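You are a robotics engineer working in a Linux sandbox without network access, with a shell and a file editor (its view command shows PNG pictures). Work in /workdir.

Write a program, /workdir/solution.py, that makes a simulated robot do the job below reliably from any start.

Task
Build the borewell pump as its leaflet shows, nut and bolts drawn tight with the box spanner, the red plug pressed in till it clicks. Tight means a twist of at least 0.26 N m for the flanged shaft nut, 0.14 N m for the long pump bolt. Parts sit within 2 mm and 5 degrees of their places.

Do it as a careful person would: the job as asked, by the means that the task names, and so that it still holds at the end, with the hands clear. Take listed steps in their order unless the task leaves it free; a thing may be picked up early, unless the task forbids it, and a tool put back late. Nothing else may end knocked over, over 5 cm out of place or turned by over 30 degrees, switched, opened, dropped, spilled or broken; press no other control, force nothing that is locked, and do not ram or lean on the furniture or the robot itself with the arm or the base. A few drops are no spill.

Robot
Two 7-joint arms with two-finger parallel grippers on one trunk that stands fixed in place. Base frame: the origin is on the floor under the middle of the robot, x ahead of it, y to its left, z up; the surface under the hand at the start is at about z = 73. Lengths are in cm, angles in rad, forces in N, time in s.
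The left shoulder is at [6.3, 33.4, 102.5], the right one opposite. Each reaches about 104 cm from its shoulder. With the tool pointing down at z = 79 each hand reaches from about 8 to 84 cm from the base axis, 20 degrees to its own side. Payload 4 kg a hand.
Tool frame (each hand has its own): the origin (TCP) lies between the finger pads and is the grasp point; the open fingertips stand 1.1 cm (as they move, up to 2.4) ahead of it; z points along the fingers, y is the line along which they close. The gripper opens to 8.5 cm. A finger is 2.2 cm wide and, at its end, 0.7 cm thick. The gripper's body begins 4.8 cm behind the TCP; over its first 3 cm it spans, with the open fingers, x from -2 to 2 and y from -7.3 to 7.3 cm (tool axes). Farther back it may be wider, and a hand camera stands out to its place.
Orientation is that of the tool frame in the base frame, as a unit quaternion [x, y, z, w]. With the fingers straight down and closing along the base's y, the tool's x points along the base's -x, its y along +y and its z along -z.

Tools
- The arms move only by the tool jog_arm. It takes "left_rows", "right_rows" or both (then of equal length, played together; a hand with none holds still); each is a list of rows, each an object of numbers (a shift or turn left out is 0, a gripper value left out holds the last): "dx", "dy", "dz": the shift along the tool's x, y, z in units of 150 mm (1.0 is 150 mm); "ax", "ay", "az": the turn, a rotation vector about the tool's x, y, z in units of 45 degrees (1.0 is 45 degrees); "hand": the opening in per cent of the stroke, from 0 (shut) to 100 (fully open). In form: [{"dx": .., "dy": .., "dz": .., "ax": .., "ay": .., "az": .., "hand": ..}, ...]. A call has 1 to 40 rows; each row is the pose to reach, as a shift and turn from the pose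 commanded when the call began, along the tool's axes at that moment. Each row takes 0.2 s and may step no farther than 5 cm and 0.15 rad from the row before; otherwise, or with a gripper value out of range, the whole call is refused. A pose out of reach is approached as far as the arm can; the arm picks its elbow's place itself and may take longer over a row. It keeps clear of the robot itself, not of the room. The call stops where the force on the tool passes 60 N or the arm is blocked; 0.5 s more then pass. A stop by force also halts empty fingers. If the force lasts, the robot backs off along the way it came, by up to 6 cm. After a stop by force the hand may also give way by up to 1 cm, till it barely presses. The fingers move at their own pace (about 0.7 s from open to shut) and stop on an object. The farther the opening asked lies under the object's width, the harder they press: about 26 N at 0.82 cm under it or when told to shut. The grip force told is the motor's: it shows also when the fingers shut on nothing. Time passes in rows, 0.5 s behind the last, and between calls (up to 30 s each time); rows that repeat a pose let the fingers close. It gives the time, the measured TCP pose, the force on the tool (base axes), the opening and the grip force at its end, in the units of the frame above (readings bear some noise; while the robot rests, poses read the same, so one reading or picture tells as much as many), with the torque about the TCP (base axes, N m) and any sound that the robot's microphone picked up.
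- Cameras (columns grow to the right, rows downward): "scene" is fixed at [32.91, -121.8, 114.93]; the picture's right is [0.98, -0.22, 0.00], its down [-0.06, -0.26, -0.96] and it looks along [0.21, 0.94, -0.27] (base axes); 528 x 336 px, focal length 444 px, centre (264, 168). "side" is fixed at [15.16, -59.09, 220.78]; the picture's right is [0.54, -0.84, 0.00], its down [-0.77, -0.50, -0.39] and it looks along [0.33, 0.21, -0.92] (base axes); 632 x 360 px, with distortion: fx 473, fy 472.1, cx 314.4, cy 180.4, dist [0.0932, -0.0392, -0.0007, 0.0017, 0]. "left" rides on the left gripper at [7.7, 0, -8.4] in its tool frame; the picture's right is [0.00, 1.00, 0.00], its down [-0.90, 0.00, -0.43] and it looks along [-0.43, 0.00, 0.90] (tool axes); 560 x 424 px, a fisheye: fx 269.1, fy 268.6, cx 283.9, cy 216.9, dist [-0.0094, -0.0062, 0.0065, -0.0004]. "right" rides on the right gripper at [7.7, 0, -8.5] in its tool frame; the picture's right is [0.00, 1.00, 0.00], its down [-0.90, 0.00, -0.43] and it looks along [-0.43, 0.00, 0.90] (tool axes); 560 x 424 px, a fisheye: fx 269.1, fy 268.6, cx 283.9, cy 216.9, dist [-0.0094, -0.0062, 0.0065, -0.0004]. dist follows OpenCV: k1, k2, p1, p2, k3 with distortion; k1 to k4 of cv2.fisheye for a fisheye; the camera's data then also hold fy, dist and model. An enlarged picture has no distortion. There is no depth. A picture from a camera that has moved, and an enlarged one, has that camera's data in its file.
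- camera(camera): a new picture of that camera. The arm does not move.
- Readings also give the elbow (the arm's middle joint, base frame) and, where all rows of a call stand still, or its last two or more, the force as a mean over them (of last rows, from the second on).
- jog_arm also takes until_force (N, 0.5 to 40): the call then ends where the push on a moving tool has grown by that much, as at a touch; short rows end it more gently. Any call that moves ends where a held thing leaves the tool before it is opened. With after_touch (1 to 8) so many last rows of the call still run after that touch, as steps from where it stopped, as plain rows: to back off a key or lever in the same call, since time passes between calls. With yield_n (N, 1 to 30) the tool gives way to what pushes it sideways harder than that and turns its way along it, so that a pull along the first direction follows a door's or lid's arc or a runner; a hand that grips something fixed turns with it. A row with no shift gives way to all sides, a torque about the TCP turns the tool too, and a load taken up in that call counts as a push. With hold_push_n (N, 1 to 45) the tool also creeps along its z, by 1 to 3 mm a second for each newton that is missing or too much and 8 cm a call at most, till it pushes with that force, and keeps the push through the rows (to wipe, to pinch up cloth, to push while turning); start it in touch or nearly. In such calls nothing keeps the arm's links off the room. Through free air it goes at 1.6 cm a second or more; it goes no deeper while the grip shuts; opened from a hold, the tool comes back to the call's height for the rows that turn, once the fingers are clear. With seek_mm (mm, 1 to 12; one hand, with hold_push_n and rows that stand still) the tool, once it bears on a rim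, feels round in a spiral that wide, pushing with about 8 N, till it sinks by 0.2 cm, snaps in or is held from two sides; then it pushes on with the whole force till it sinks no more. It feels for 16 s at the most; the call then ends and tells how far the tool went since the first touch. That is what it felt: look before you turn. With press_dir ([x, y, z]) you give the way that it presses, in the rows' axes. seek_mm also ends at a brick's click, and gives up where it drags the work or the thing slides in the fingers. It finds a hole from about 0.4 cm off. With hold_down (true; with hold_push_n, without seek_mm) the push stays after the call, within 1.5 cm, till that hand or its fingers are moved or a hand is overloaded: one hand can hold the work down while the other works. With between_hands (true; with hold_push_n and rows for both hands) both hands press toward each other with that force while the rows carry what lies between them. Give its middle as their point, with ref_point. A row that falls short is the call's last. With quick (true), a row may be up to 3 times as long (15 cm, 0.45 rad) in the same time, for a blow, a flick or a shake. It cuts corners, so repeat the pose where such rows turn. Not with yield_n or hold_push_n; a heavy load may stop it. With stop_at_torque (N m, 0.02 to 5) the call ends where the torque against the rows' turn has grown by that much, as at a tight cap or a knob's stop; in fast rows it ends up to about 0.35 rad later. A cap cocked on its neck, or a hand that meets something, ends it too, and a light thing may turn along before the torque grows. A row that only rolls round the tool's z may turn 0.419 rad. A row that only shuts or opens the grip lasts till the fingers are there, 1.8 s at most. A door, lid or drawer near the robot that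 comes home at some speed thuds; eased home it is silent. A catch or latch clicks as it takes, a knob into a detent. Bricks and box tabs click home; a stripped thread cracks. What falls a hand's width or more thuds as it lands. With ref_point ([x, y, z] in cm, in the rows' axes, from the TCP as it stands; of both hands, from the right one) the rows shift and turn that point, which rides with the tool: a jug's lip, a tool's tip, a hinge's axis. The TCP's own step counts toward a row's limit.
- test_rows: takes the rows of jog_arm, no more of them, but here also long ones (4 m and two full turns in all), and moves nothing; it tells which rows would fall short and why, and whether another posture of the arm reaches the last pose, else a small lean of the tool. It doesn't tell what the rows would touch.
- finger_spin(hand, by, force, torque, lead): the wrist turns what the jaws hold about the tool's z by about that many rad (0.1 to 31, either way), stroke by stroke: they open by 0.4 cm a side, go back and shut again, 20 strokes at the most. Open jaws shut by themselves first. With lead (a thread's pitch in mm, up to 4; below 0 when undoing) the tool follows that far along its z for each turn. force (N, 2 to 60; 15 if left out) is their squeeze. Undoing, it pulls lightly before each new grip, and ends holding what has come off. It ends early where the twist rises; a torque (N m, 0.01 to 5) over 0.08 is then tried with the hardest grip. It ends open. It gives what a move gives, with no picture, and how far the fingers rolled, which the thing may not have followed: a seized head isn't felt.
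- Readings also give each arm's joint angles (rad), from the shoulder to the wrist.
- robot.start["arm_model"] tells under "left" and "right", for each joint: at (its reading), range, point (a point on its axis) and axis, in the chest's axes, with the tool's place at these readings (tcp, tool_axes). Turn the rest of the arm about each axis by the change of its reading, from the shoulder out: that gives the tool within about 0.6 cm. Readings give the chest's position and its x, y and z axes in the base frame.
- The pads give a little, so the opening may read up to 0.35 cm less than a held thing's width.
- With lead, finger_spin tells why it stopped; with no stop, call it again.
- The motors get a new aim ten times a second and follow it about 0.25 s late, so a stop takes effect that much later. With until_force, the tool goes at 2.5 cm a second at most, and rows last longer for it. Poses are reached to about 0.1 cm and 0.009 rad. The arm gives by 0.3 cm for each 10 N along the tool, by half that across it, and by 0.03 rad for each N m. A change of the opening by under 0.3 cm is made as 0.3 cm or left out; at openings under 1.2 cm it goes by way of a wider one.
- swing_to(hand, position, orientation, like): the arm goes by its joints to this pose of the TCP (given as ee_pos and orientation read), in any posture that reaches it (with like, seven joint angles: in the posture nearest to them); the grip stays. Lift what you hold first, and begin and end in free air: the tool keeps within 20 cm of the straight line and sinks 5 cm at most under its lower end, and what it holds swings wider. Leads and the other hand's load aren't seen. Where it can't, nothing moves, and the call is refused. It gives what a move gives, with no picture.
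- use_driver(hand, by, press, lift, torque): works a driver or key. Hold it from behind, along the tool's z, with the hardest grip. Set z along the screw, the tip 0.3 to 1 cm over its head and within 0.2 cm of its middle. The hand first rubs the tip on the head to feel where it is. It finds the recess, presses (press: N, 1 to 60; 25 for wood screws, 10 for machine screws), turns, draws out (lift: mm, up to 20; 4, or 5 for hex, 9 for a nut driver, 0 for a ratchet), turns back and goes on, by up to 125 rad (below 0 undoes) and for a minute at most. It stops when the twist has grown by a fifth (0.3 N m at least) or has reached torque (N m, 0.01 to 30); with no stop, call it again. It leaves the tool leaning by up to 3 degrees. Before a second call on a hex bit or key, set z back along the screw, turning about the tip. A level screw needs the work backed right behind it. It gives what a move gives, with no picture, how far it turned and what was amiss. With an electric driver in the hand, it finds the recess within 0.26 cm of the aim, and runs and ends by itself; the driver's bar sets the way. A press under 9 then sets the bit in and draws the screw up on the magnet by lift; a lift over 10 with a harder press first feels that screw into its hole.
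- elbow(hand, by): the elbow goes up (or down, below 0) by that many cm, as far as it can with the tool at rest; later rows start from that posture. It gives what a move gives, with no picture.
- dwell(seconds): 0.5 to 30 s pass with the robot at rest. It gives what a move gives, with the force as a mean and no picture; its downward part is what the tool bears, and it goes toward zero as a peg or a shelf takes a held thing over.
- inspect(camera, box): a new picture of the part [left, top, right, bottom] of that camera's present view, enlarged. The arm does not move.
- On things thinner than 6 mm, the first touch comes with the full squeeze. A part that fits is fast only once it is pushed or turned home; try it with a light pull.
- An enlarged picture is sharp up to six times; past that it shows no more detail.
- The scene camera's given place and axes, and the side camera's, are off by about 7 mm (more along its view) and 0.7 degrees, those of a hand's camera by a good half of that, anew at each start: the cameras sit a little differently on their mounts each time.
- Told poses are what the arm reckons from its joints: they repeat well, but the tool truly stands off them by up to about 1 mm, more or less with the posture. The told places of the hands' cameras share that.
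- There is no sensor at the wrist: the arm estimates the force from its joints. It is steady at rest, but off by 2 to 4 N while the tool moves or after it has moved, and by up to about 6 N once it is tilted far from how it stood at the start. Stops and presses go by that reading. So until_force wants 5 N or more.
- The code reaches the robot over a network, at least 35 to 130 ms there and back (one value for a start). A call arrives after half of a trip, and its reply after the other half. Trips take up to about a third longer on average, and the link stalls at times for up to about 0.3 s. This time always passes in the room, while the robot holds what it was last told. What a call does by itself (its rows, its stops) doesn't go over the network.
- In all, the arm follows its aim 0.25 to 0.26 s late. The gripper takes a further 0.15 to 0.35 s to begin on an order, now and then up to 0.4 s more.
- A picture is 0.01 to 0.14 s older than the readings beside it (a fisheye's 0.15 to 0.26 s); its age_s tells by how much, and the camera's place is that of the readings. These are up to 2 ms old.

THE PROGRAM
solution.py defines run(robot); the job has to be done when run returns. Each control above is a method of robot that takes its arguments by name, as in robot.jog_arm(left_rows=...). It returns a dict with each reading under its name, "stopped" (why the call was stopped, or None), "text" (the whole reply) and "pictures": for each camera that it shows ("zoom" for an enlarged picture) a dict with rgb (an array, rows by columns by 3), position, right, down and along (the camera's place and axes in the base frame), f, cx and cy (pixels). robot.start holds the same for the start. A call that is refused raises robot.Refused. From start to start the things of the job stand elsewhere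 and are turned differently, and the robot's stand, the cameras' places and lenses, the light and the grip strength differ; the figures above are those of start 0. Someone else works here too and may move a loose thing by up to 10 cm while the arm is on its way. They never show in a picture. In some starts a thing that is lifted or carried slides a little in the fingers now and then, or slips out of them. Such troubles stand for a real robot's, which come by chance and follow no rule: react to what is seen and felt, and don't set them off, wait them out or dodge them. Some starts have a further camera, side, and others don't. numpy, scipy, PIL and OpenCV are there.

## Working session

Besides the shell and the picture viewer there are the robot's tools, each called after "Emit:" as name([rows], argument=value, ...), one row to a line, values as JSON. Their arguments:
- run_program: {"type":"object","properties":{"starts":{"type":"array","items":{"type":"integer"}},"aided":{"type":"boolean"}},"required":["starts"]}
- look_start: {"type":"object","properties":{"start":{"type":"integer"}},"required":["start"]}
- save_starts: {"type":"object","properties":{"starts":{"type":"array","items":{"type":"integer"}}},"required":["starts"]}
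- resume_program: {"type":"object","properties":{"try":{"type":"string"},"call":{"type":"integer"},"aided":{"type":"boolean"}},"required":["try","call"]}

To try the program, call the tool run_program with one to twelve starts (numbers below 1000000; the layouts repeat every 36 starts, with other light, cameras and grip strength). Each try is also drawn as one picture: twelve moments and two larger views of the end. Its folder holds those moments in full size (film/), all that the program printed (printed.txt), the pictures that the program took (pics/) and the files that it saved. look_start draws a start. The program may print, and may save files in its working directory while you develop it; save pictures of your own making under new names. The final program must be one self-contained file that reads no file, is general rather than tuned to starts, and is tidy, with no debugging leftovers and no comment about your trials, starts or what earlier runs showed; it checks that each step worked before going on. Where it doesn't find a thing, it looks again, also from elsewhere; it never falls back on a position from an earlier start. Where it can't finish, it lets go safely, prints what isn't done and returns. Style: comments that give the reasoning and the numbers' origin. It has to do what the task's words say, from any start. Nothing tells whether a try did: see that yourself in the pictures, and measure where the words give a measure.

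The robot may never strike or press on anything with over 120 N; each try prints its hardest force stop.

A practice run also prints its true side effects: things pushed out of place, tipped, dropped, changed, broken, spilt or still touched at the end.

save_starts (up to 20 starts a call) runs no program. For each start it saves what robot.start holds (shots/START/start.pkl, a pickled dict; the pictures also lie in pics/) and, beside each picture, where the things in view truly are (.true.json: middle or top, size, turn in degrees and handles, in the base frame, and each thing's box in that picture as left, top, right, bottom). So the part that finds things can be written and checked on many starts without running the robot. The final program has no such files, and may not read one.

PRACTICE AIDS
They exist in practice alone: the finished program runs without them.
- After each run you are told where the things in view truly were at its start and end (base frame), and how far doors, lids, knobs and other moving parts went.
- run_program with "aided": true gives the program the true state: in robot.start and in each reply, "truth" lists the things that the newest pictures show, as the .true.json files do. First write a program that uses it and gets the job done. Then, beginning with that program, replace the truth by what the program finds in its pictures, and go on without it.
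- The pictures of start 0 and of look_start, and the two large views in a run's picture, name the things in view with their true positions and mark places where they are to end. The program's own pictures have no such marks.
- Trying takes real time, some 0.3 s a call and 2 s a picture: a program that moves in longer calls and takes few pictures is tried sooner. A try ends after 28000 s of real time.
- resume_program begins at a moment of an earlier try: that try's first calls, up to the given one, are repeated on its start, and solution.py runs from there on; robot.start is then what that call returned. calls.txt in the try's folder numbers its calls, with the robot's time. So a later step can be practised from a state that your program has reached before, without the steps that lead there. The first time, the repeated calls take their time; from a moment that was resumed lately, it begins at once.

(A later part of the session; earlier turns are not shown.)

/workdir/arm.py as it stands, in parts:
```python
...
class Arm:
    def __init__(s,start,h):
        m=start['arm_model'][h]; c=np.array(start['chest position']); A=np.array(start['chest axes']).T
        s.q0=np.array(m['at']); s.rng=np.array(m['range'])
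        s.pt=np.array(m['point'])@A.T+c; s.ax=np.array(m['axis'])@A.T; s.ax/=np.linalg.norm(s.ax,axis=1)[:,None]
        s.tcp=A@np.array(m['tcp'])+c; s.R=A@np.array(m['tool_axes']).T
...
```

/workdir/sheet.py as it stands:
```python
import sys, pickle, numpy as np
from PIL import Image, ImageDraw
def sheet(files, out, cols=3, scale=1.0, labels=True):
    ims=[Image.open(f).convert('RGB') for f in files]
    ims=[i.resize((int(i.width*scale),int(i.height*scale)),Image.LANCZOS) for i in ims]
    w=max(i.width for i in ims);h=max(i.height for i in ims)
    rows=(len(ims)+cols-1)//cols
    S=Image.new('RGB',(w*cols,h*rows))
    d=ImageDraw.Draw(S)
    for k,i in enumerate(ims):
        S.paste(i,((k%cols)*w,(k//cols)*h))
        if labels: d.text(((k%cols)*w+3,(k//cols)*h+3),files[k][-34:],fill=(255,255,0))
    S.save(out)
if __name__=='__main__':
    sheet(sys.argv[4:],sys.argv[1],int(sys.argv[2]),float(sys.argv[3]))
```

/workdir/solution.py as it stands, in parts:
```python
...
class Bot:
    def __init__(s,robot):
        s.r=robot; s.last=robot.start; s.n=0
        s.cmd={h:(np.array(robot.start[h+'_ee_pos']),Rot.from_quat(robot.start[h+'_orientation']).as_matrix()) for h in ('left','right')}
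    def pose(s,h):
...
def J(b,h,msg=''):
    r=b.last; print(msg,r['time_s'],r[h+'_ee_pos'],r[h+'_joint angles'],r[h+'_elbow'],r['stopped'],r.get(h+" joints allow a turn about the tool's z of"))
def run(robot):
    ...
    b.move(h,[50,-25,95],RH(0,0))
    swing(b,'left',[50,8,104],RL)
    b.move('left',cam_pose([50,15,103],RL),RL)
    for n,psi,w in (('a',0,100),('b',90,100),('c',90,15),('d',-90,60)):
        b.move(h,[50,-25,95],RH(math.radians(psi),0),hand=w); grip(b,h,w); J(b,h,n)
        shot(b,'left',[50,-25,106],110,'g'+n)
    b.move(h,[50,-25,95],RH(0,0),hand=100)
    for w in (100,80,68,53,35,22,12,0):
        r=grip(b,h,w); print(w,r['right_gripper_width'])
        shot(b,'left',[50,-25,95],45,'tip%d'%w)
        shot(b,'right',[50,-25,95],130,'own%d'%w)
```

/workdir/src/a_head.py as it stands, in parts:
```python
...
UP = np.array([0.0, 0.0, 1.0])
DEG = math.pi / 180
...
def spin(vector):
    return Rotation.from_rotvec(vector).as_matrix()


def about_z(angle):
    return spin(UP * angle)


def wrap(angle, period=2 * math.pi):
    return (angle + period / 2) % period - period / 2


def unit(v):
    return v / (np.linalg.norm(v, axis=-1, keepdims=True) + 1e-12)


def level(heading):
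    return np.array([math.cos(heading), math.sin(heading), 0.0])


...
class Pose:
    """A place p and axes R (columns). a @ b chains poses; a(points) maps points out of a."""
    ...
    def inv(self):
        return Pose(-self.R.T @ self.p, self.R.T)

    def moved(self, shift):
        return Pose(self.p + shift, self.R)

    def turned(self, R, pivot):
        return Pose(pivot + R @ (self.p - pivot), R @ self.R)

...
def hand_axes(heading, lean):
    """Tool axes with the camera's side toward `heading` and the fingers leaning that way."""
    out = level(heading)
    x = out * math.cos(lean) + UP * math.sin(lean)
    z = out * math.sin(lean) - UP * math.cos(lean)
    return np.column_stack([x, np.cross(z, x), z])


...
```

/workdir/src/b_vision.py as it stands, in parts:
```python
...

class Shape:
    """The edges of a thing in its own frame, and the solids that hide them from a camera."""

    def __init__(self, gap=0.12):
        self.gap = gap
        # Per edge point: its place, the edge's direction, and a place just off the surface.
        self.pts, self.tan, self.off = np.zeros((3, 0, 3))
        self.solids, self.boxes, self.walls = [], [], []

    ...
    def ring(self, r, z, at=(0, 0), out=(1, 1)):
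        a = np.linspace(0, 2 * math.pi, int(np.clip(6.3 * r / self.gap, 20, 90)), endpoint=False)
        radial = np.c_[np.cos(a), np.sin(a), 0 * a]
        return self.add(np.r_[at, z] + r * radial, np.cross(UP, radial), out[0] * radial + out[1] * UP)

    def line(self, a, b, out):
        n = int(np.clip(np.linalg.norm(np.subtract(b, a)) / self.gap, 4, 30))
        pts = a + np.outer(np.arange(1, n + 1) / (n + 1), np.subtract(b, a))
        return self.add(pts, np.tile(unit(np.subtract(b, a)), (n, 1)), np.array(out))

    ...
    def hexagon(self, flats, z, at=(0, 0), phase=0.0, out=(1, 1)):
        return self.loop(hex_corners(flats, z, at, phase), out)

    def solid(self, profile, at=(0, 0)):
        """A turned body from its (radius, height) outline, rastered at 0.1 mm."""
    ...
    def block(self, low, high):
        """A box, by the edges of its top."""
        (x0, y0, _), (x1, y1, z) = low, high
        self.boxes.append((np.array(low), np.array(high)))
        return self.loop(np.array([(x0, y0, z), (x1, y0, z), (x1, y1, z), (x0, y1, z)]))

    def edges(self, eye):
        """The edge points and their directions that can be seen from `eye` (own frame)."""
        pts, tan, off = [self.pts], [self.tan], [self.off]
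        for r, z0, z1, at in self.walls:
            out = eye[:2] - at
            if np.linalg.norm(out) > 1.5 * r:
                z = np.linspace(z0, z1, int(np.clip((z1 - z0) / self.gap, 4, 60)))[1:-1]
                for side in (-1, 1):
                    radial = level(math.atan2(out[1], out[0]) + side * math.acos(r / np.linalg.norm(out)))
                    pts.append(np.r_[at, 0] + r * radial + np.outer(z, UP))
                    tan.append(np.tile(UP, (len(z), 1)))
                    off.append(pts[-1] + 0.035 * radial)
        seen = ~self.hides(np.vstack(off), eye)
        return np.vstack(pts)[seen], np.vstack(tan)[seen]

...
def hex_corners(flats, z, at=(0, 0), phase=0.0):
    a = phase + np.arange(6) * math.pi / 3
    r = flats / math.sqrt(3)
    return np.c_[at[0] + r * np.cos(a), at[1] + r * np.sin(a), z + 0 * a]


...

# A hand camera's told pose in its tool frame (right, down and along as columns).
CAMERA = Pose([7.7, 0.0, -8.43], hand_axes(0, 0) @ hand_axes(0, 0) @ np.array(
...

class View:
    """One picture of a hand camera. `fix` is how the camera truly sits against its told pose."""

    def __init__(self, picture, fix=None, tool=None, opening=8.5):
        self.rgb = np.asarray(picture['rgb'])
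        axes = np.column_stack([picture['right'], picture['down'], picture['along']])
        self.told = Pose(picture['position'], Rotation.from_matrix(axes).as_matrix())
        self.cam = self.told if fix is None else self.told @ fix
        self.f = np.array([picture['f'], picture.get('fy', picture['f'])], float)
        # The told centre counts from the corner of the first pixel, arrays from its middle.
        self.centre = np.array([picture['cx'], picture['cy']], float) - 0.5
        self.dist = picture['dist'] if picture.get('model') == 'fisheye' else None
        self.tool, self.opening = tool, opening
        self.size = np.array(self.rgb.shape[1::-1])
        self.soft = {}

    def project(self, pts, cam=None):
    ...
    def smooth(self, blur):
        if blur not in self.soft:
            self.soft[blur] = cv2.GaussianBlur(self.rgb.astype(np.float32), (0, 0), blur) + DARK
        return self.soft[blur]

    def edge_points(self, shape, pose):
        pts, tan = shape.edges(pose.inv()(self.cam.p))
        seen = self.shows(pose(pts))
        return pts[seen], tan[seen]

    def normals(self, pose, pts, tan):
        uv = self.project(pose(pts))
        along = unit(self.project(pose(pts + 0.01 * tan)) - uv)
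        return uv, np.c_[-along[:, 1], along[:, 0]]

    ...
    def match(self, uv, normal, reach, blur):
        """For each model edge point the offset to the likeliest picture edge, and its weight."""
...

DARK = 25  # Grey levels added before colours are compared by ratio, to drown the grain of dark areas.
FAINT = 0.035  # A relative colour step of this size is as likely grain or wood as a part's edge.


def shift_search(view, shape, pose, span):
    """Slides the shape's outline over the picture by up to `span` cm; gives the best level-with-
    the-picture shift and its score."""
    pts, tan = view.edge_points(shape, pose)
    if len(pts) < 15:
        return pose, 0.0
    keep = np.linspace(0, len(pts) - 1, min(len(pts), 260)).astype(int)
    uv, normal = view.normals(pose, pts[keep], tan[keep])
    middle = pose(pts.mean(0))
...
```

View /workdir/v/a.png

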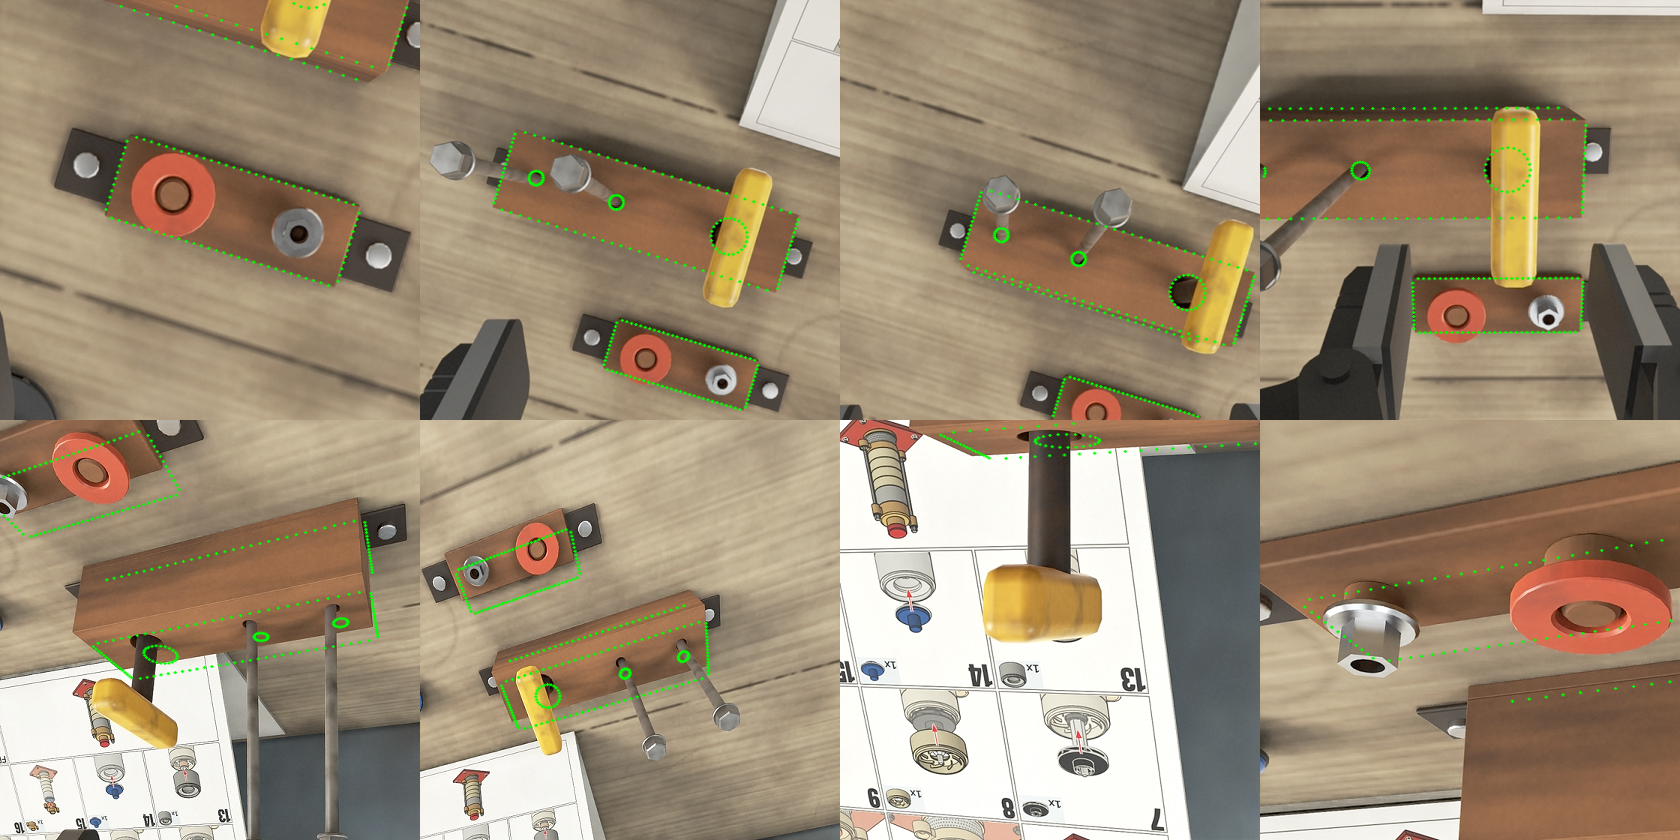

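```bash
cd /workdir && python3 sheet.py v/s.png 4 0.7 runs/007_start3/g{a,b,c,d}.png && python3 arm.py | head -40 | cut -c1-220; cat runs/007_start3/calls.txt | head -12
```

```text
0 [45.76, 4.33, 116.75] [0.625, 0.456, 0.005, 0.876, -0.002, 1.81, 2.52] [42.3, -34.26, 108.58] [-0.988, 0.672, -1.742, 1.569, 0.667, 1.677, 2.423] [0.0, 0.01, 102.47] ['scene', 'right', 'left', 'side']
     left [ 7.74  0.02 -8.47] [-0.43   0.     0.902] [0.002 1.    0.   ] 269.1 268.6 283.9 216.9 (424, 560, 3) fisheye
     right [ 7.673  0.015 -8.405] [-0.43  -0.001  0.903] [0.001 1.    0.001] 269.1 268.6 283.9 216.9 (424, 560, 3) fisheye
1 [45.79, 4.4, 116.78] [0.525, 0.461, -0.19, 0.876, 0.084, 1.808, 2.466] [42.01, -46.52, 107.26] [0.483, 0.269, 1.107, 1.597, -0.241, 1.426, -2.498] [-0.01, -0.0, 102.47] ['scene', 'right', 'left', 'side']
     left [ 7.74   0.066 -8.46 ] [-0.431 -0.     0.902] [0. 1. 0.] 269.1 268.6 283.9 216.9 (424, 560, 3) fisheye
     right [ 7.64  -0.027 -8.39 ] [-0.431  0.     0.902] [-0.  1. -0.] 269.1 268.6 283.9 216.9 (424, 560, 3) fisheye
2 [45.89, 1.84, 116.74] [0.719, 0.503, 0.134, 0.799, -0.068, 1.843, 2.522] [36.38, -28.08, 115.64] [-1.054, 0.44, -1.824, 1.494, 0.433, 1.747, 2.429] [0.0, -0.02, 102.48] ['scene', 'right', 'left', 'side']
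     left [ 7.637  0.023 -8.465] [-0.432  0.001  0.902] [ 0.  1. -0.] 269.1 268.6 283.9 216.9 (424, 560, 3) fisheye
     right [ 7.69  -0.035 -8.41 ] [-0.431 -0.002  0.902] [-0.001  1.     0.001] 269.1 268.6 283.9 216.9 (424, 560, 3) fisheye
3 [45.87, -3.32, 116.74] [0.757, 0.62, 0.063, 0.593, -0.038, 1.93, 2.421] [35.02, -29.81, 115.58] [1.721, -0.36, 1.138, 1.583, 0.328, 1.707, 2.58] [0.01, 0.01, 102.48] ['scene', 'right', 'left', 'side']
     left [ 7.67   0.085 -8.47 ] [-0.431  0.     0.903] [-0.002  1.    -0.001] 269.1 268.6 283.9 216.9 (424, 560, 3) fisheye
     right [ 7.65 -0.01 -8.39] [-0.431  0.001  0.902] [-0.001  1.    -0.001] 269.1 268.6 283.9 216.9 (424, 560, 3) fisheye
4 [45.77, 4.7, 116.77] [0.543, 0.456, -0.15, 0.883, 0.068, 1.806, 2.478] [43.33, -32.9, 112.86] [-0.93, 0.51, -1.553, 1.415, 0.515, 1.696, 2.592] [-0.0, -0.01, 102.47] ['scene', 'right', 'left', 'side']
     left [ 7.63  -0.045 -8.49 ] [-0.43   0.001  0.903] [-0.001  1.    -0.001] 269.1 268.6 283.9 216.9 (424, 560, 3) fisheye
     right [ 7.706 -0.01  -8.421] [-0.429  0.001  0.903] [ 0.     1.    -0.001] 269.1 268.6 283.9 216.9 (424, 560, 3) fisheye
5 [53.78, 7.77, 106.23] [0.26, 0.611, -0.471, 1.016, 0.265, 1.567, 2.484] [43.76, -40.2, 107.28] [0.785, 0.37, 1.382, 1.602, -0.365, 1.475, -2.52] [-0.01, -0.01, 102.48] ['scene', 'right', 'left', 'side']
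     left [ 7.63  -0.065 -8.47 ] [-0.431  0.002  0.902] [ 0.001  1.    -0.001] 269.1 268.6 283.9 216.9 (424, 560, 3) fisheye
     right [ 7.71   0.015 -8.4  ] [-0.43   0.002  0.903] [ 0.002  1.    -0.001] 269.1 268.6 283.9 216.9 (424, 560, 3) fisheye
6 [45.97, 1.13, 116.76] [0.728, 0.518, 0.133, 0.773, -0.068, 1.854, 2.508] [40.21, -36.6, 116.35] [1.117, 0.227, 1.571, 1.436, -0.229, 1.702, -2.719] [0.01, -0.01, 102.48] ['scene', 'right', 'left', 'side']
     left [ 7.76  -0.074 -8.47 ] [-0.43   0.     0.903] [-0.001  1.    -0.001] 269.1 268.6 283.9 216.9 (424, 560, 3) fisheye
     right [ 7.643  0.02  -8.375] [-0.429  0.002  0.903] [ 0.001  1.    -0.002] 269.1 268.6 283.9 216.9 (424, 560, 3) fisheye
7 [54.31, 2.03, 109.3] [0.496, 0.686, -0.201, 0.731, 0.129, 1.731, 2.512] [51.89, -38.98, 105.98] [0.433, 0.456, 0.911, 1.377, -0.358, 1.48, -2.683] [0.02, 0.0, 102.49] ['scene', 'right', 'left', 'side']
     left [ 7.63  0.05 -8.48] [-0.43   0.     0.903] [0. 1. 0.] 269.1 268.6 283.9 216.9 (424, 560, 3) fisheye
     right [ 7.55 -0.01 -8.12] [-0.429  0.001  0.903] [-0.     1.    -0.001] 269.1 268.6 283.9 216.9 (424, 560, 3) fisheye
8 [37.09, 5.83, 113.44] [0.724, 0.237, 0.014, 1.302, -0.003, 1.604, 2.429] [43.5, -32.59, 110.77] [-0.908, 0.632, -1.682, 1.475, 0.635, 1.714, 2.445] [0.01, 0.0, 102.48] ['scene', 'right', 'left', 'side']
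     left [ 7.65 -0.06 -8.48] [-0.429 -0.002  0.903] [-0.002  1.     0.002] 269.1 268.6 283.9 216.9 (424, 560, 3) fisheye
     right [ 7.71 -0.01 -8.38] [-0.43  -0.002  0.903] [-0.001  1.     0.002] 269.1 268.6 283.9 216.9 (424, 560, 3) fisheye
9 [44.52, 11.43, 106.11] [0.127, 0.372, -0.562, 1.41, 0.197, 1.415, 2.452] [41.93, -34.54, 115.23] [1.073, 0.361, 1.635, 1.431, -0.365, 1.724, -2.632] [0.01, -0.01, 102.48] ['scene', 'right', 'left', 'side']
     left [ 7.63  0.01 -8.47] [-0.43   0.002  0.903] [-0.001  1.    -0.002] 269.1 268.6 283.9 216.9 (424, 560, 3) fisheye
     right [ 7.7    0.005 -8.4  ] [-0.429  0.002  0.903] [-0.001  1.    -0.003] 269.1 268.6 283.9 216.9 (424, 560, 3) fisheye
10 [45.95, -1.99, 115.58] [0.688, 0.579, -0.077, 0.71, 0.044, 1.854, 2.402] [39.8, -37.03, 113.1] [1.838, -0.494, 1.34, 1.552, 0.485, 1.696, 2.681] [0.0, 0.01, 102.48] ['scene', 'right', 'left', 'side']
     left [ 7.7  -0.06 -8.46] [-0.43   0.001  0.903] [ 0.001  1.    -0.   ] 269.1 268.6 283.9 216.9 (424, 560, 3) fisheye
     right [ 7.703 -0.02  -8.395] [-0.429 -0.     0.903] [0. 1. 0.] 269.1 268.6 283.9 216.9 (424, 560, 3) fisheye
11 [45.57, 6.26, 110.83] [0.443, 0.414, -0.251, 1.148, 0.099, 1.592, 2.47] [39.8, -43.82, 110.02] [0.7, 0.161, 1.204, 1.606, -0.15, 1.48, -2.63] [-0.01, -0.01, 102.49] ['scene', 'right', 'left', 'side']
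     left [ 7.64   0.005 -8.5  ] [-0.428 -0.     0.904] [-0.003  1.    -0.001] 269.1 268.6 283.9 216.9 (424, 560, 3) fisheye
     right [ 7.71  -0.015 -8.36 ] [-0.428 -0.     0.904] [-0.002  1.    -0.001] 269.1 268.6 283.9 216.9 (424, 560, 3) fisheye
[  6.001 -32.87  206.937] [[-1.  0. -0.]
 [-0. -1. -0.]
 [-0. -0.  1.]] [[  6.003 -33.008  89.65 ]
 [  6.007 -33.547 102.49 ]
1 2.6 s jog_arm
2 11.3 s swing_to
3 12.4 s jog_arm
4 12.5 s camera
5 12.6 s inspect
6 15.1 s jog_arm
7 15.2 s camera
8 15.2 s inspect
9 19.2 s jog_arm
10 19.3 s camera
11 19.4 s inspect
12 22.0 s jog_arm
```

View /workdir/v/s.png

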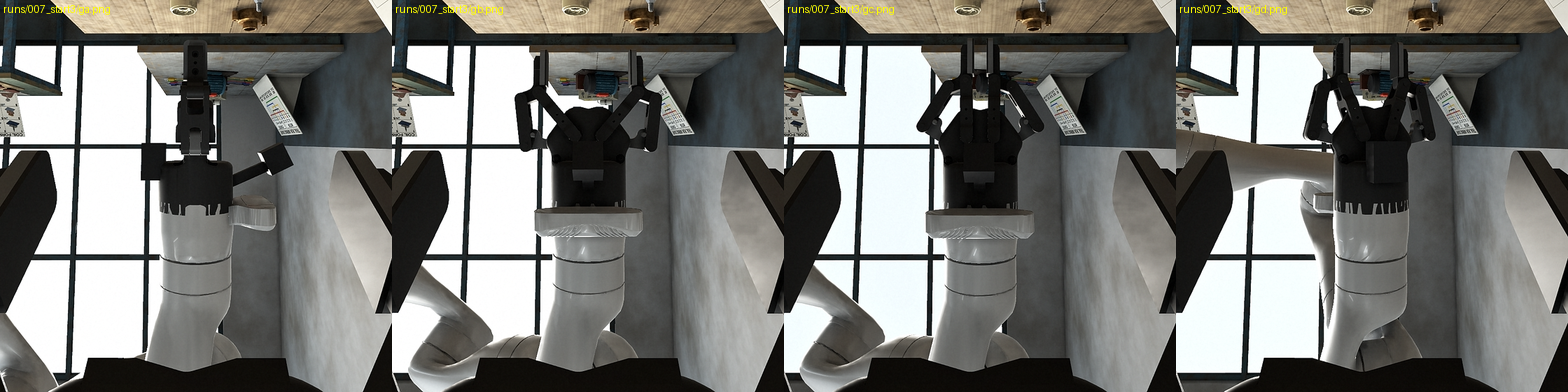

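```bash
cd /workdir && cp -r src src_old && python3 - <<'E'
import re
s=open('src/b_vision.py').read()
i=s.index("# A hand camera's told pose"); j=s.index("class View:")
s=s[:i]+s[j:]
s=s.replace('''DARK = 25  # Grey levels added before colours are compared by ratio, to drown the grain of dark areas.
FAINT = 0.035  # A relative colour step of this size is as likely grain or wood as a part's edge.


''','')
s=s.replace('''class Shape:''','''DARK = 25  # Grey levels added before colours are compared by ratio, to drown the grain of dark areas.
FAINT = 0.035  # A relative colour step of this size is as likely grain or wood as a part's edge.


class Shape:''')
s=s.replace('''    def edges(self, eye):''','''    def stacked(self, other, z):
        """Adds another shape, raised by z."""
        up = z * UP
        self.pts, self.off = np.vstack([self.pts, other.pts + up]), np.vstack([self.off, other.off + up])
        self.tan = np.vstack([self.tan, other.tan])
        self.solids += [(grid, low + z, at) for grid, low, at in other.solids]
        self.walls += [(r, z0 + z, z1 + z, at) for r, z0, z1, at in other.walls]
        return self

    def edges(self, eye):''')
i=s.index("def shift_search")
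s=s[:i]+'''def edge_field(image, blur):
    """Per pixel a complex number: its size (0 to 1) tells how sure an edge is there, its angle is
    twice that of the edge's normal. A strong edge counts little more than a clear one."""
    gx, gy = (cv2.Sobel(np.log(image), cv2.CV_32F, *d) * (0.15 * blur) for d in ((1, 0), (0, 1)))
    size = np.sqrt((gx * gx + gy * gy).sum(2)) + 1e-9
    return ((gx + 1j * gy) ** 2).sum(2) / size / (size + 3 * FAINT)


def slide(view, shape, pose, span, free):
    """Slides the shape's outline over the picture by up to `span` cm, along the directions in
    the columns of `free`; gives the best score and pose."""
    pts, tan = view.edge_points(shape, pose)
    if len(pts) < 15:
        return 0.0, pose
    keep = np.linspace(0, len(pts) - 1, min(len(pts), 260)).astype(int)
    uv, normal = view.normals(pose, pts[keep], tan[keep])
    middle = pose(pts.mean(0))
    scale = view.scale(middle)
    step = max(1.0, 0.035 * scale, span * scale / 30)
    blur = max(1.0, round(1.6 * step) / 2)
    if blur not in view.fields:
        view.fields[blur] = np.pad(edge_field(view.smooth(blur), blur), 1)
    n = int(span * scale / step) + 1
    grid = np.stack(np.meshgrid(*[np.arange(-n, n + 1) * step] * 2), -1).reshape(-1, 2)
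    at = np.clip(np.rint(uv[:, None] + grid + 1).astype(np.int32), 0, view.size + 1)
    agree = (view.fields[blur][at[..., 1], at[..., 0]] * ((normal @ [1, -1j]) ** 2)[:, None]).real
    score = np.maximum(agree, -0.1).mean(0)
    slope = (view.project(middle + 0.01 * free.T) - view.project(middle)).T * 100
    return score.max(), pose.moved(free @ np.linalg.pinv(slope) @ grid[score.argmax()])


class Fit:
    """A fitted pose. `score` is the share of the model's visible edges that the picture shows;
    `cov` is the covariance of its shift and turn in the base axes."""

    def __init__(self, pose, score=0.0, cov=None):
        self.pose, self.score, self.cov = pose, score, cov


def leeway(shift, turn, axes=np.eye(3)):
    """How far a pose may be off, in cm along and degrees about the given axes, as a 6 x 6 root
    of its covariance. 0 holds that freedom fast."""
    return np.kron(np.eye(2), axes) * np.r_[np.ones(3) * shift, np.ones(3) * turn * DEG]


def refine(views, shape, pose, spread, start=0.08):
    """Draws the shape's edges onto those of the pictures by weighted Gauss-Newton steps.
    `start` is the distance in cm from which edges are first drawn in."""
    total = np.zeros(6)
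    for stage, reach_cm in enumerate((start, start * 0.7, 0.045, 0.03, 0.02, 0.02)):
        if stage % 2 == 0:
            seen = [view.edge_points(shape, pose) for view in views]
        rows, misses, weights, gates = [], [], [], []
        for view, (pts, tan) in zip(views, seen):
            if len(pts) < 15:
                continue
            world = pose(pts)
            reach = max(1.6, reach_cm * view.scale(world.mean(0)))
            uv, normal = view.normals(pose, pts, tan)
            miss, weight = view.match(uv, normal, reach, max(1.0, round(reach / 2.5) / 2))
            slope = np.stack([((view.project(world + 0.01 * e) - uv) * normal).sum(1) * 100
                              for e in np.eye(3)], 1)
            rows.append(np.c_[slope, np.cross(world - pose.p, slope)])
            misses.append(miss)
            weights.append(weight)
            gates.append(np.full(len(pts), reach / 2.5))
        if not rows:
            return Fit(pose)
        J, miss, weight, gate = np.vstack(rows) @ spread, *map(np.concatenate, (misses, weights, gates))
        step = np.zeros(6)
        for _ in range(4):
            # Neighbouring points err together, so about ten count as one reading.
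            w = weight / (1 + ((miss - J @ step) / gate) ** 2) / gate ** 2 / 10
            information = J.T @ (J * w[:, None]) + np.eye(6)
            step = np.linalg.solve(information, J.T @ (w * miss) - total)
        total += step
        pose = pose.nudged(spread @ step)
    score = (weight * np.exp(-((miss - J @ step) / (1.6 * gate)) ** 2)).mean()
    return Fit(pose, float(score), spread @ np.linalg.solve(information, spread.T))


def locate(view, shape, guesses, span, spread, keep=2):
    """The best fit near any of the guessed poses, each searched `span` cm around."""
    found = sorted((slide(view, shape, pose, span, unit(spread[:3, :3].ravel()).reshape(3, 3))
                    for pose in guesses), key=lambda pair: -pair[0])
    return max((refine([view], shape, pose, spread) for _, pose in found[:keep]), key=lambda fit: fit.score)
'''
s=s.replace("        self.soft = {}\n","        self.soft, self.fields = {}, {}\n")
open('src/b_vision.py','w').write(s)
s=open('src/a_head.py').read()
s=s.replace('''    def turned(self, R, pivot):''','''    def nudged(self, by):
        """Shifted by by[:3] and turned on the spot by the rotation vector by[3:]."""
        return Pose(self.p + by[:3], spin(by[3:]) @ self.R)

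    def beyond(self, other):
        """The shift and turn that nudge the other pose onto this one."""
        return np.r_[self.p - other.p, Rotation.from_matrix(self.R @ other.R.T).as_rotvec()]

    def turned(self, R, pivot):''')
open('src/a_head.py','w').write(s)
E
cat > src/c_shapes.py <<'E'


# ---------------------------------------------------------------- the things
# Outlines are (radius, height) in cm from each thing's own underside, measured on the parts.

SOCKET = [(2.4, 0.48), (2.68, 0.48), (2.77, 0), (2.9, 0)]
LUG = 4.0  # The bolts stand this far from the pump's axis.
BOLT = 16.6  # A bolt's whole length.


def spigot(z):
    """The rim of a casing part whose shoulder is at z; the next part's socket goes over it."""
    return [(2.9, z), (2.645, z), (2.645, z + 0.33), (2.524, z + 0.45), (2.4, z + 0.45)]


def base_shape():
    shape = Shape(0.2).block((-4.59, -6.6, 0), (4.59, 6.6, 0.55))
    for corner in ((3.5, 5.5), (-3.5, 5.5), (-3.5, -5.5), (3.5, -5.5)):
        shape.hexagon(1.04, 1.0, corner)
    shape.turned([(0, 0.55), (2.9, 0.55, 0)] + spigot(4.5) + [(2.4, 3.9, 0), (0, 3.9)])
    for y in (-LUG, LUG):
        shape.turned([(0.31, 2.7, 0), (0.895, 2.7), (0.895, 4.1), (0.67, 4.1), (0.31, 3.75)], (0, y))
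    shape.solid([(0, 3.9), (0.55, 3.9), (0.55, 13.3), (0.28, 13.7), (0.28, 14.6), (0.17, 14.69), (0, 14.69)])
    for corner in hex_corners(1.11, 5.0):
        shape.line(corner, corner + 8 * UP, unit(corner * [1, 1, 0]))
    shape.gap = 0.06
    return shape.hexagon(1.11, 13.3).ring(0.2, 14.69)


def head_shape():
    shape = Shape().turned(SOCKET + [(2.9, 2.35), (2.65, 2.6), (1.64, 2.6), (1.64, 4.2), (1.4, 4.2),
                                     (1.3, 4.09), (1.3, 2.24), (2.4, 2.24, 0)])
    for y in (-LUG, LUG):
        shape.turned([(0.325, 0.5), (0.745, 0.5), (0.745, 2.6), (0.477, 2.6), (0.325, 2.44)], (0, y))
    return shape


def rack_shape():
    shape = Shape(0.25).block((-2.2, -8, 0), (2.2, 8, 4.4))
    for y, r in ((-4.7, 0.99), (1.7, 0.38), (6.2, 0.38)):
        shape.ring(r, 4.41, (0, y), (-1, 1))
    return shape


class Kind:
    """One sort of thing. `bulk` is the half length, the radius and the height of the room that it
    takes; `period` the turn after which it looks the same (0 if round). The fingers take it across
    `width`, on the wall between the heights `wall`, and keep above `floor`."""

    def __init__(self, name, shape, bulk, period=0, width=None, wall=None, floor=None):
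        self.name, self.shape, self.bulk, self.period = name, shape, bulk, period * DEG
        self.width, self.wall, self.floor = width, wall, floor


BASE = Kind('base', base_shape(), (2.0, 2.9, 4.95), 180)
RACK = Kind('rack', rack_shape(), None, 360)
TRAY = Kind('tray', Shape(0.25).block((-1.57, -4.5, 0), (1.57, 4.5, 0.6)), None, 180)
WASHER = Kind('washer', Shape().turned([(0.69, 0), (1.5, 0), (1.5, 0.4), (0.756, 0.4), (0.69, 0.32)]),
              (0, 1.5, 0.4), 0, 3.0, (0, 0.4), -0.45)
IMPELLER = Kind('impeller', Shape().turned([(0.6, 0, 0), (1.3, 0), (1.3, 0.5), (2.25, 0.5), (2.25, 1.2),
                                            (0.9, 1.2), (0.9, 2.0), (0.6, 2.0, 0)]).hexagon(1.16, 2.0, out=(-1, 1)),
                (0, 2.25, 2.0), 60, 4.5, (0.5, 1.2), 0.2)
BOWL = Kind('bowl', Shape().turned(SOCKET + spigot(2.0)).turned([(1.0, 1.49), (2.11, 1.49), (2.11, 1.6), (1.0, 1.6)]),
            (0, 2.9, 2.45), 0, 5.8, (0, 2.0), 0.25)
SLEEVE = Kind('sleeve', Shape().turned([(0.72, 0), (0.945, 0), (0.945, 1.2), (0.748, 1.2), (0.668, 1.1)]),
              (0, 0.945, 1.2), 0, 1.89, (0, 1.2), 0.2)
NUT = Kind('nut', Shape(0.06).turned([(0.31, 0), (0.95, 0), (0.95, 0.11), (0.875, 0.23), (0.5, 0.23, 0),
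                                      (0.5, 1.0, 0), (0.31, 1.0)]).hexagon(1.0, 1.0),
           (0, 0.95, 1.0), 60, 1.0, (0.23, 1.0), 0.33)
VALVE = Kind('valve body', Shape().turned(SOCKET + spigot(3.4) + [(2.4, 2.95), (1.44, 2.95), (1.35, 2.82),
                                                                  (1.35, 2.6), (2.4, 2.6, 0)]),
             (0, 2.9, 3.85), 0, 5.8, (0, 3.4), 0.9)
POPPET = Kind('poppet', Shape().turned([(0, 0), (1.135, 0), (1.29, 0.15), (1.29, 0.6), (1.9, 0.6), (1.9, 0.8),
                                        (1.805, 0.8), (1.805, 0.94), (1.65, 1.1), (0.64, 1.1), (0.64, 2.48),
                                        (0.54, 2.6), (0, 2.6)]),
              (0, 1.9, 2.6), 0, 1.28, (1.1, 2.48), 1.25)
HEAD = Kind('head', head_shape(), (1.9, 2.9, 4.2), 180, 3.28, (2.6, 4.2), 2.75)
PLUG = Kind('plug', Shape().turned([(0, 0), (1.25, 0), (1.25, 0.65), (1.8, 0.65), (1.8, 1.55), (1.65, 1.7), (0, 1.7)]),
            (0, 1.8, 1.7), 0, 3.6, (0.65, 1.55), 0.25)
E
cat > src/d_hand.py <<'E'


# ---------------------------------------------------------------- one arm

UPPER_ARM, FOREARM, WRIST = 42.07, 31.43, 30.95  # Link lengths of the arm model; the last ends at the TCP.
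STROKE = 8.5
PLUMB = 25.5 * DEG  # With the fingers leaning this much, the hand's camera looks straight down.


class Hand:
    """An arm with its gripper and camera. `pose` is where the tool was last sent or seen: rows
    are reckoned from it, so that the noise of the readings stays out of the moves."""

    def __init__(self, robot, side):
        self.robot, self.side = robot, side
        self.read(robot.start)
        self.pose = self.measured
        self.lens = View(robot.start['pictures'][side])
        self.mounts = [self.measured.inv() @ self.lens.told]
        self.fix = Pose([0, 0, 0])
        chest = Pose(robot.start['chest position'], np.transpose(robot.start['chest axes']))
        self.shoulder = chest(robot.start['arm_model'][side]['point'][1])
        self.inward = -np.sign(self.shoulder[1])  # Headings grow toward the other arm by this sign.

    def read(self, reply):
        def own(key):
            return np.array(reply[f'{self.side}_{key}'], float)
        self.reply = reply
        self.measured = Pose(own('ee_pos'), Rotation.from_quat(own('orientation')).as_matrix())
        self.force, self.torque, self.joints = own('force'), own('wrist_torque'), own('joint angles')
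        self.width = float(own('gripper_width'))
        return reply

    @property
    def mount(self):
        """The camera's told pose in the tool frame, as a mean over all pictures so far."""
        first = self.mounts[0]
        return first.nudged(np.median([mount.beyond(first) for mount in self.mounts], axis=0))

    def bearing(self, point):
        return math.atan2(point[1] - self.shoulder[1], point[0] - self.shoulder[0])

    def heading(self, pose):
        """The way that the camera's side faces, within half a turn of straight out from the
        shoulder; the wrist's dead zone lies at that half turn."""
        out = self.bearing(pose.p)
        return out + wrap(math.atan2(pose.R[0, 1], -pose.R[1, 1]) - out)

    def bend(self, pose):
        """How far the wrist bends at this pose with the elbow up; None if it is out of reach."""
        span = pose.p - WRIST * pose.R[:, 2] - self.shoulder
        d = np.linalg.norm(span)
        if not 27 < d < UPPER_ARM + FOREARM - 0.9:  # Near full stretch the arm gets inexact.
            return None
        along = (UPPER_ARM ** 2 - FOREARM ** 2 + d * d) / (2 * d)
        elbow = span * along / d + math.sqrt(UPPER_ARM ** 2 - along ** 2) * unit(UP - span * span[2] / d ** 2)
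        bend = math.acos(np.clip(unit(span - elbow) @ pose.R[:, 2], -1, 1))
        return bend if bend < 1.95 else None  # The joint ends at 2.04 rad.

    def glide(self, start, goal, step, turn=0.13):
        """Poses from start to goal, at most `step` cm and `turn` rad apart."""
        swivel = self.heading(goal) - self.heading(start)
        rest = Rotation.from_matrix(start.R.T @ about_z(-swivel) @ goal.R).as_rotvec()
        n = max(1, math.ceil(max(np.linalg.norm(goal.p - start.p) / step,
                                 (abs(swivel) + np.linalg.norm(rest)) / turn)))
        return [Pose(start.p + t * (goal.p - start.p), about_z(t * swivel) @ start.R @ spin(t * rest))
                for t in np.arange(1, n + 1) / n]

    def rows(self, poses, opening=None):
        rows = []
        for pose in poses:
            by = (self.pose.inv() @ pose).beyond(Pose([0, 0, 0])) / np.repeat([15, 45 * DEG], 3)
            rows.append(dict(zip(('dx', 'dy', 'dz', 'ax', 'ay', 'az'), by.tolist())))
            if opening is not None:
                rows[-1]['hand'] = float(np.clip(100 * opening / STROKE, 0, 100))
        return {self.side + '_rows': rows}

    def follow(self, poses, opening=None, **options):
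        """Plays the poses as rows; False if the arm was stopped or fell short."""
        for i in range(0, len(poses), 40):
            reply = self.read(self.robot.jog_arm(**self.rows(poses[i:i + 40], opening), **options))
            self.pose = poses[i:i + 40][-1]
            off = self.measured.beyond(self.pose)
            if reply['stopped'] or np.linalg.norm(off[:3]) > 0.6 or np.linalg.norm(off[3:]) > 0.04:
                self.pose = self.measured
                return False
        return True

    def move(self, goal, step=2.0, **options):
        return self.follow(self.glide(self.pose, goal, step), **options)

    def shift(self, by, step=1.0, **options):
        return self.move(self.pose.moved(by), step, **options)

    def grip(self, opening):
        self.follow([self.pose], opening)
        return self.width

    def swing(self, goal):
        """Goes by the joints into the elbow-up posture, in which the wrist is far from its limits."""
        like = [-self.bearing(goal.p), 0.3, 0, 1.8, 0, 0.8, 0]
        self.read(self.robot.swing_to(hand=self.side, position=goal.p.tolist(), like=like,
                                      orientation=Rotation.from_matrix(goal.R).as_quat().tolist()))
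        self.pose = self.measured

    def aimed(self, eye, heading, lean=PLUMB):
        """The tool pose that puts the camera at `eye`."""
        R = hand_axes(heading, lean)
        return Pose(eye - R @ self.mount.p, R)

    def look(self, point=None, radius=0.0):
        """A picture, enlarged to `radius` cm around a point if one is given."""
        # Pictures lag by up to 0.26 s, so the arm has to have been at rest for that long.
        self.read(self.robot.dwell(seconds=0.5))
        if point is None:
            picture = self.read(self.robot.camera(camera=self.side))['pictures'][self.side]
        else:
            camera = self.pose @ self.mount @ self.fix
            size = self.lens.size
            half = self.lens.f[0] * radius / max(np.linalg.norm(point - camera.p), radius)
            half = int(np.clip(half, 40, size[1] // 2))
            u, v = np.clip(self.lens.project(point, camera), half, size - half).astype(int).tolist()
            reply = self.robot.inspect(camera=self.side, box=[u - half, v - half, u + half, v + half])
            picture = self.read(reply)['pictures']['zoom']
        view = View(picture, self.fix, opening=self.width)
        self.mounts.append(self.measured.inv() @ view.told)
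        self.pose = view.tool = view.told @ self.mount.inv()
        return view
E
cat > dbg.py <<'E'


# ======================= development only
import pickle as _pk, time as _time
np.set_printoptions(precision=3, suppress=True, linewidth=200, legacy='1.25')
_N=[0]
def dump(view,name):
    _N[0]+=1
    d={k:v for k,v in view.__dict__.items() if k not in('soft','fields')}
    for k in ('told','cam','tool'): d[k]=None if d[k] is None else (d[k].p,d[k].R)
    _pk.dump(d,open(name+'.pkl','wb'))
E
cat >> dev.py <<'E'
def LV(f):
    d=pickle.load(open(f if f.endswith('.pkl') else f+'.pkl','rb')); v=View.__new__(View); v.__dict__.update(d); v.soft={}; v.fields={}
    for k in ('told','cam','tool'):
        if d[k] is not None: setattr(v,k,Pose(*d[k]))
    return v
def truth(k):
    T={}
    for f in glob.glob('/workdir/shots/%d/pics/*.true.json'%k):
        for t in json.load(open(f))['things']: T[(t['name'],tuple(t['centre']))]=t
    return list(T.values())
E
cat > ex2.py <<'E'
def run(robot):
    Lh,R=Hand(robot,'left'),Hand(robot,'right')
    Lh.move(Pose([42,42,113],Lh.pose.R),4)
    def st(a,rho,z=108): return R.aimed(np.r_[(R.shoulder+rho*level(a*DEG))[:2],z],(a+60)*DEG)
    g=st(0,50,115)
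    R.swing(g); print(R.joints,R.reply['time_s'],R.measured.beyond(g))
    for k,(a,rho) in enumerate([(0,48),(22,62),(48,36),(10,32),(-28,32),(-65,36),(-50,64),(-25,66),(0,66)]):
        g=st(a,rho); ok=R.move(g,4); m=R.measured
        v=R.look(); dump(v,'st%d'%k)
        print(k,ok,'bend',R.bend(g),R.joints,R.reply['right_elbow'],'meas',m.beyond(g),'cam',R.pose.beyond(g),'mount',R.mounts[-1].p)
E
cat > mk.sh <<'E'
#!/bin/bash
cd /workdir; cat src/*.py "$@" > solution.py; python3 -c "import ast;ast.parse(open('solution.py').read())" && wc -l solution.py
E
chmod +x mk.sh; ./mk.sh dbg.py ex2.py
```

```text
620 solution.py
```

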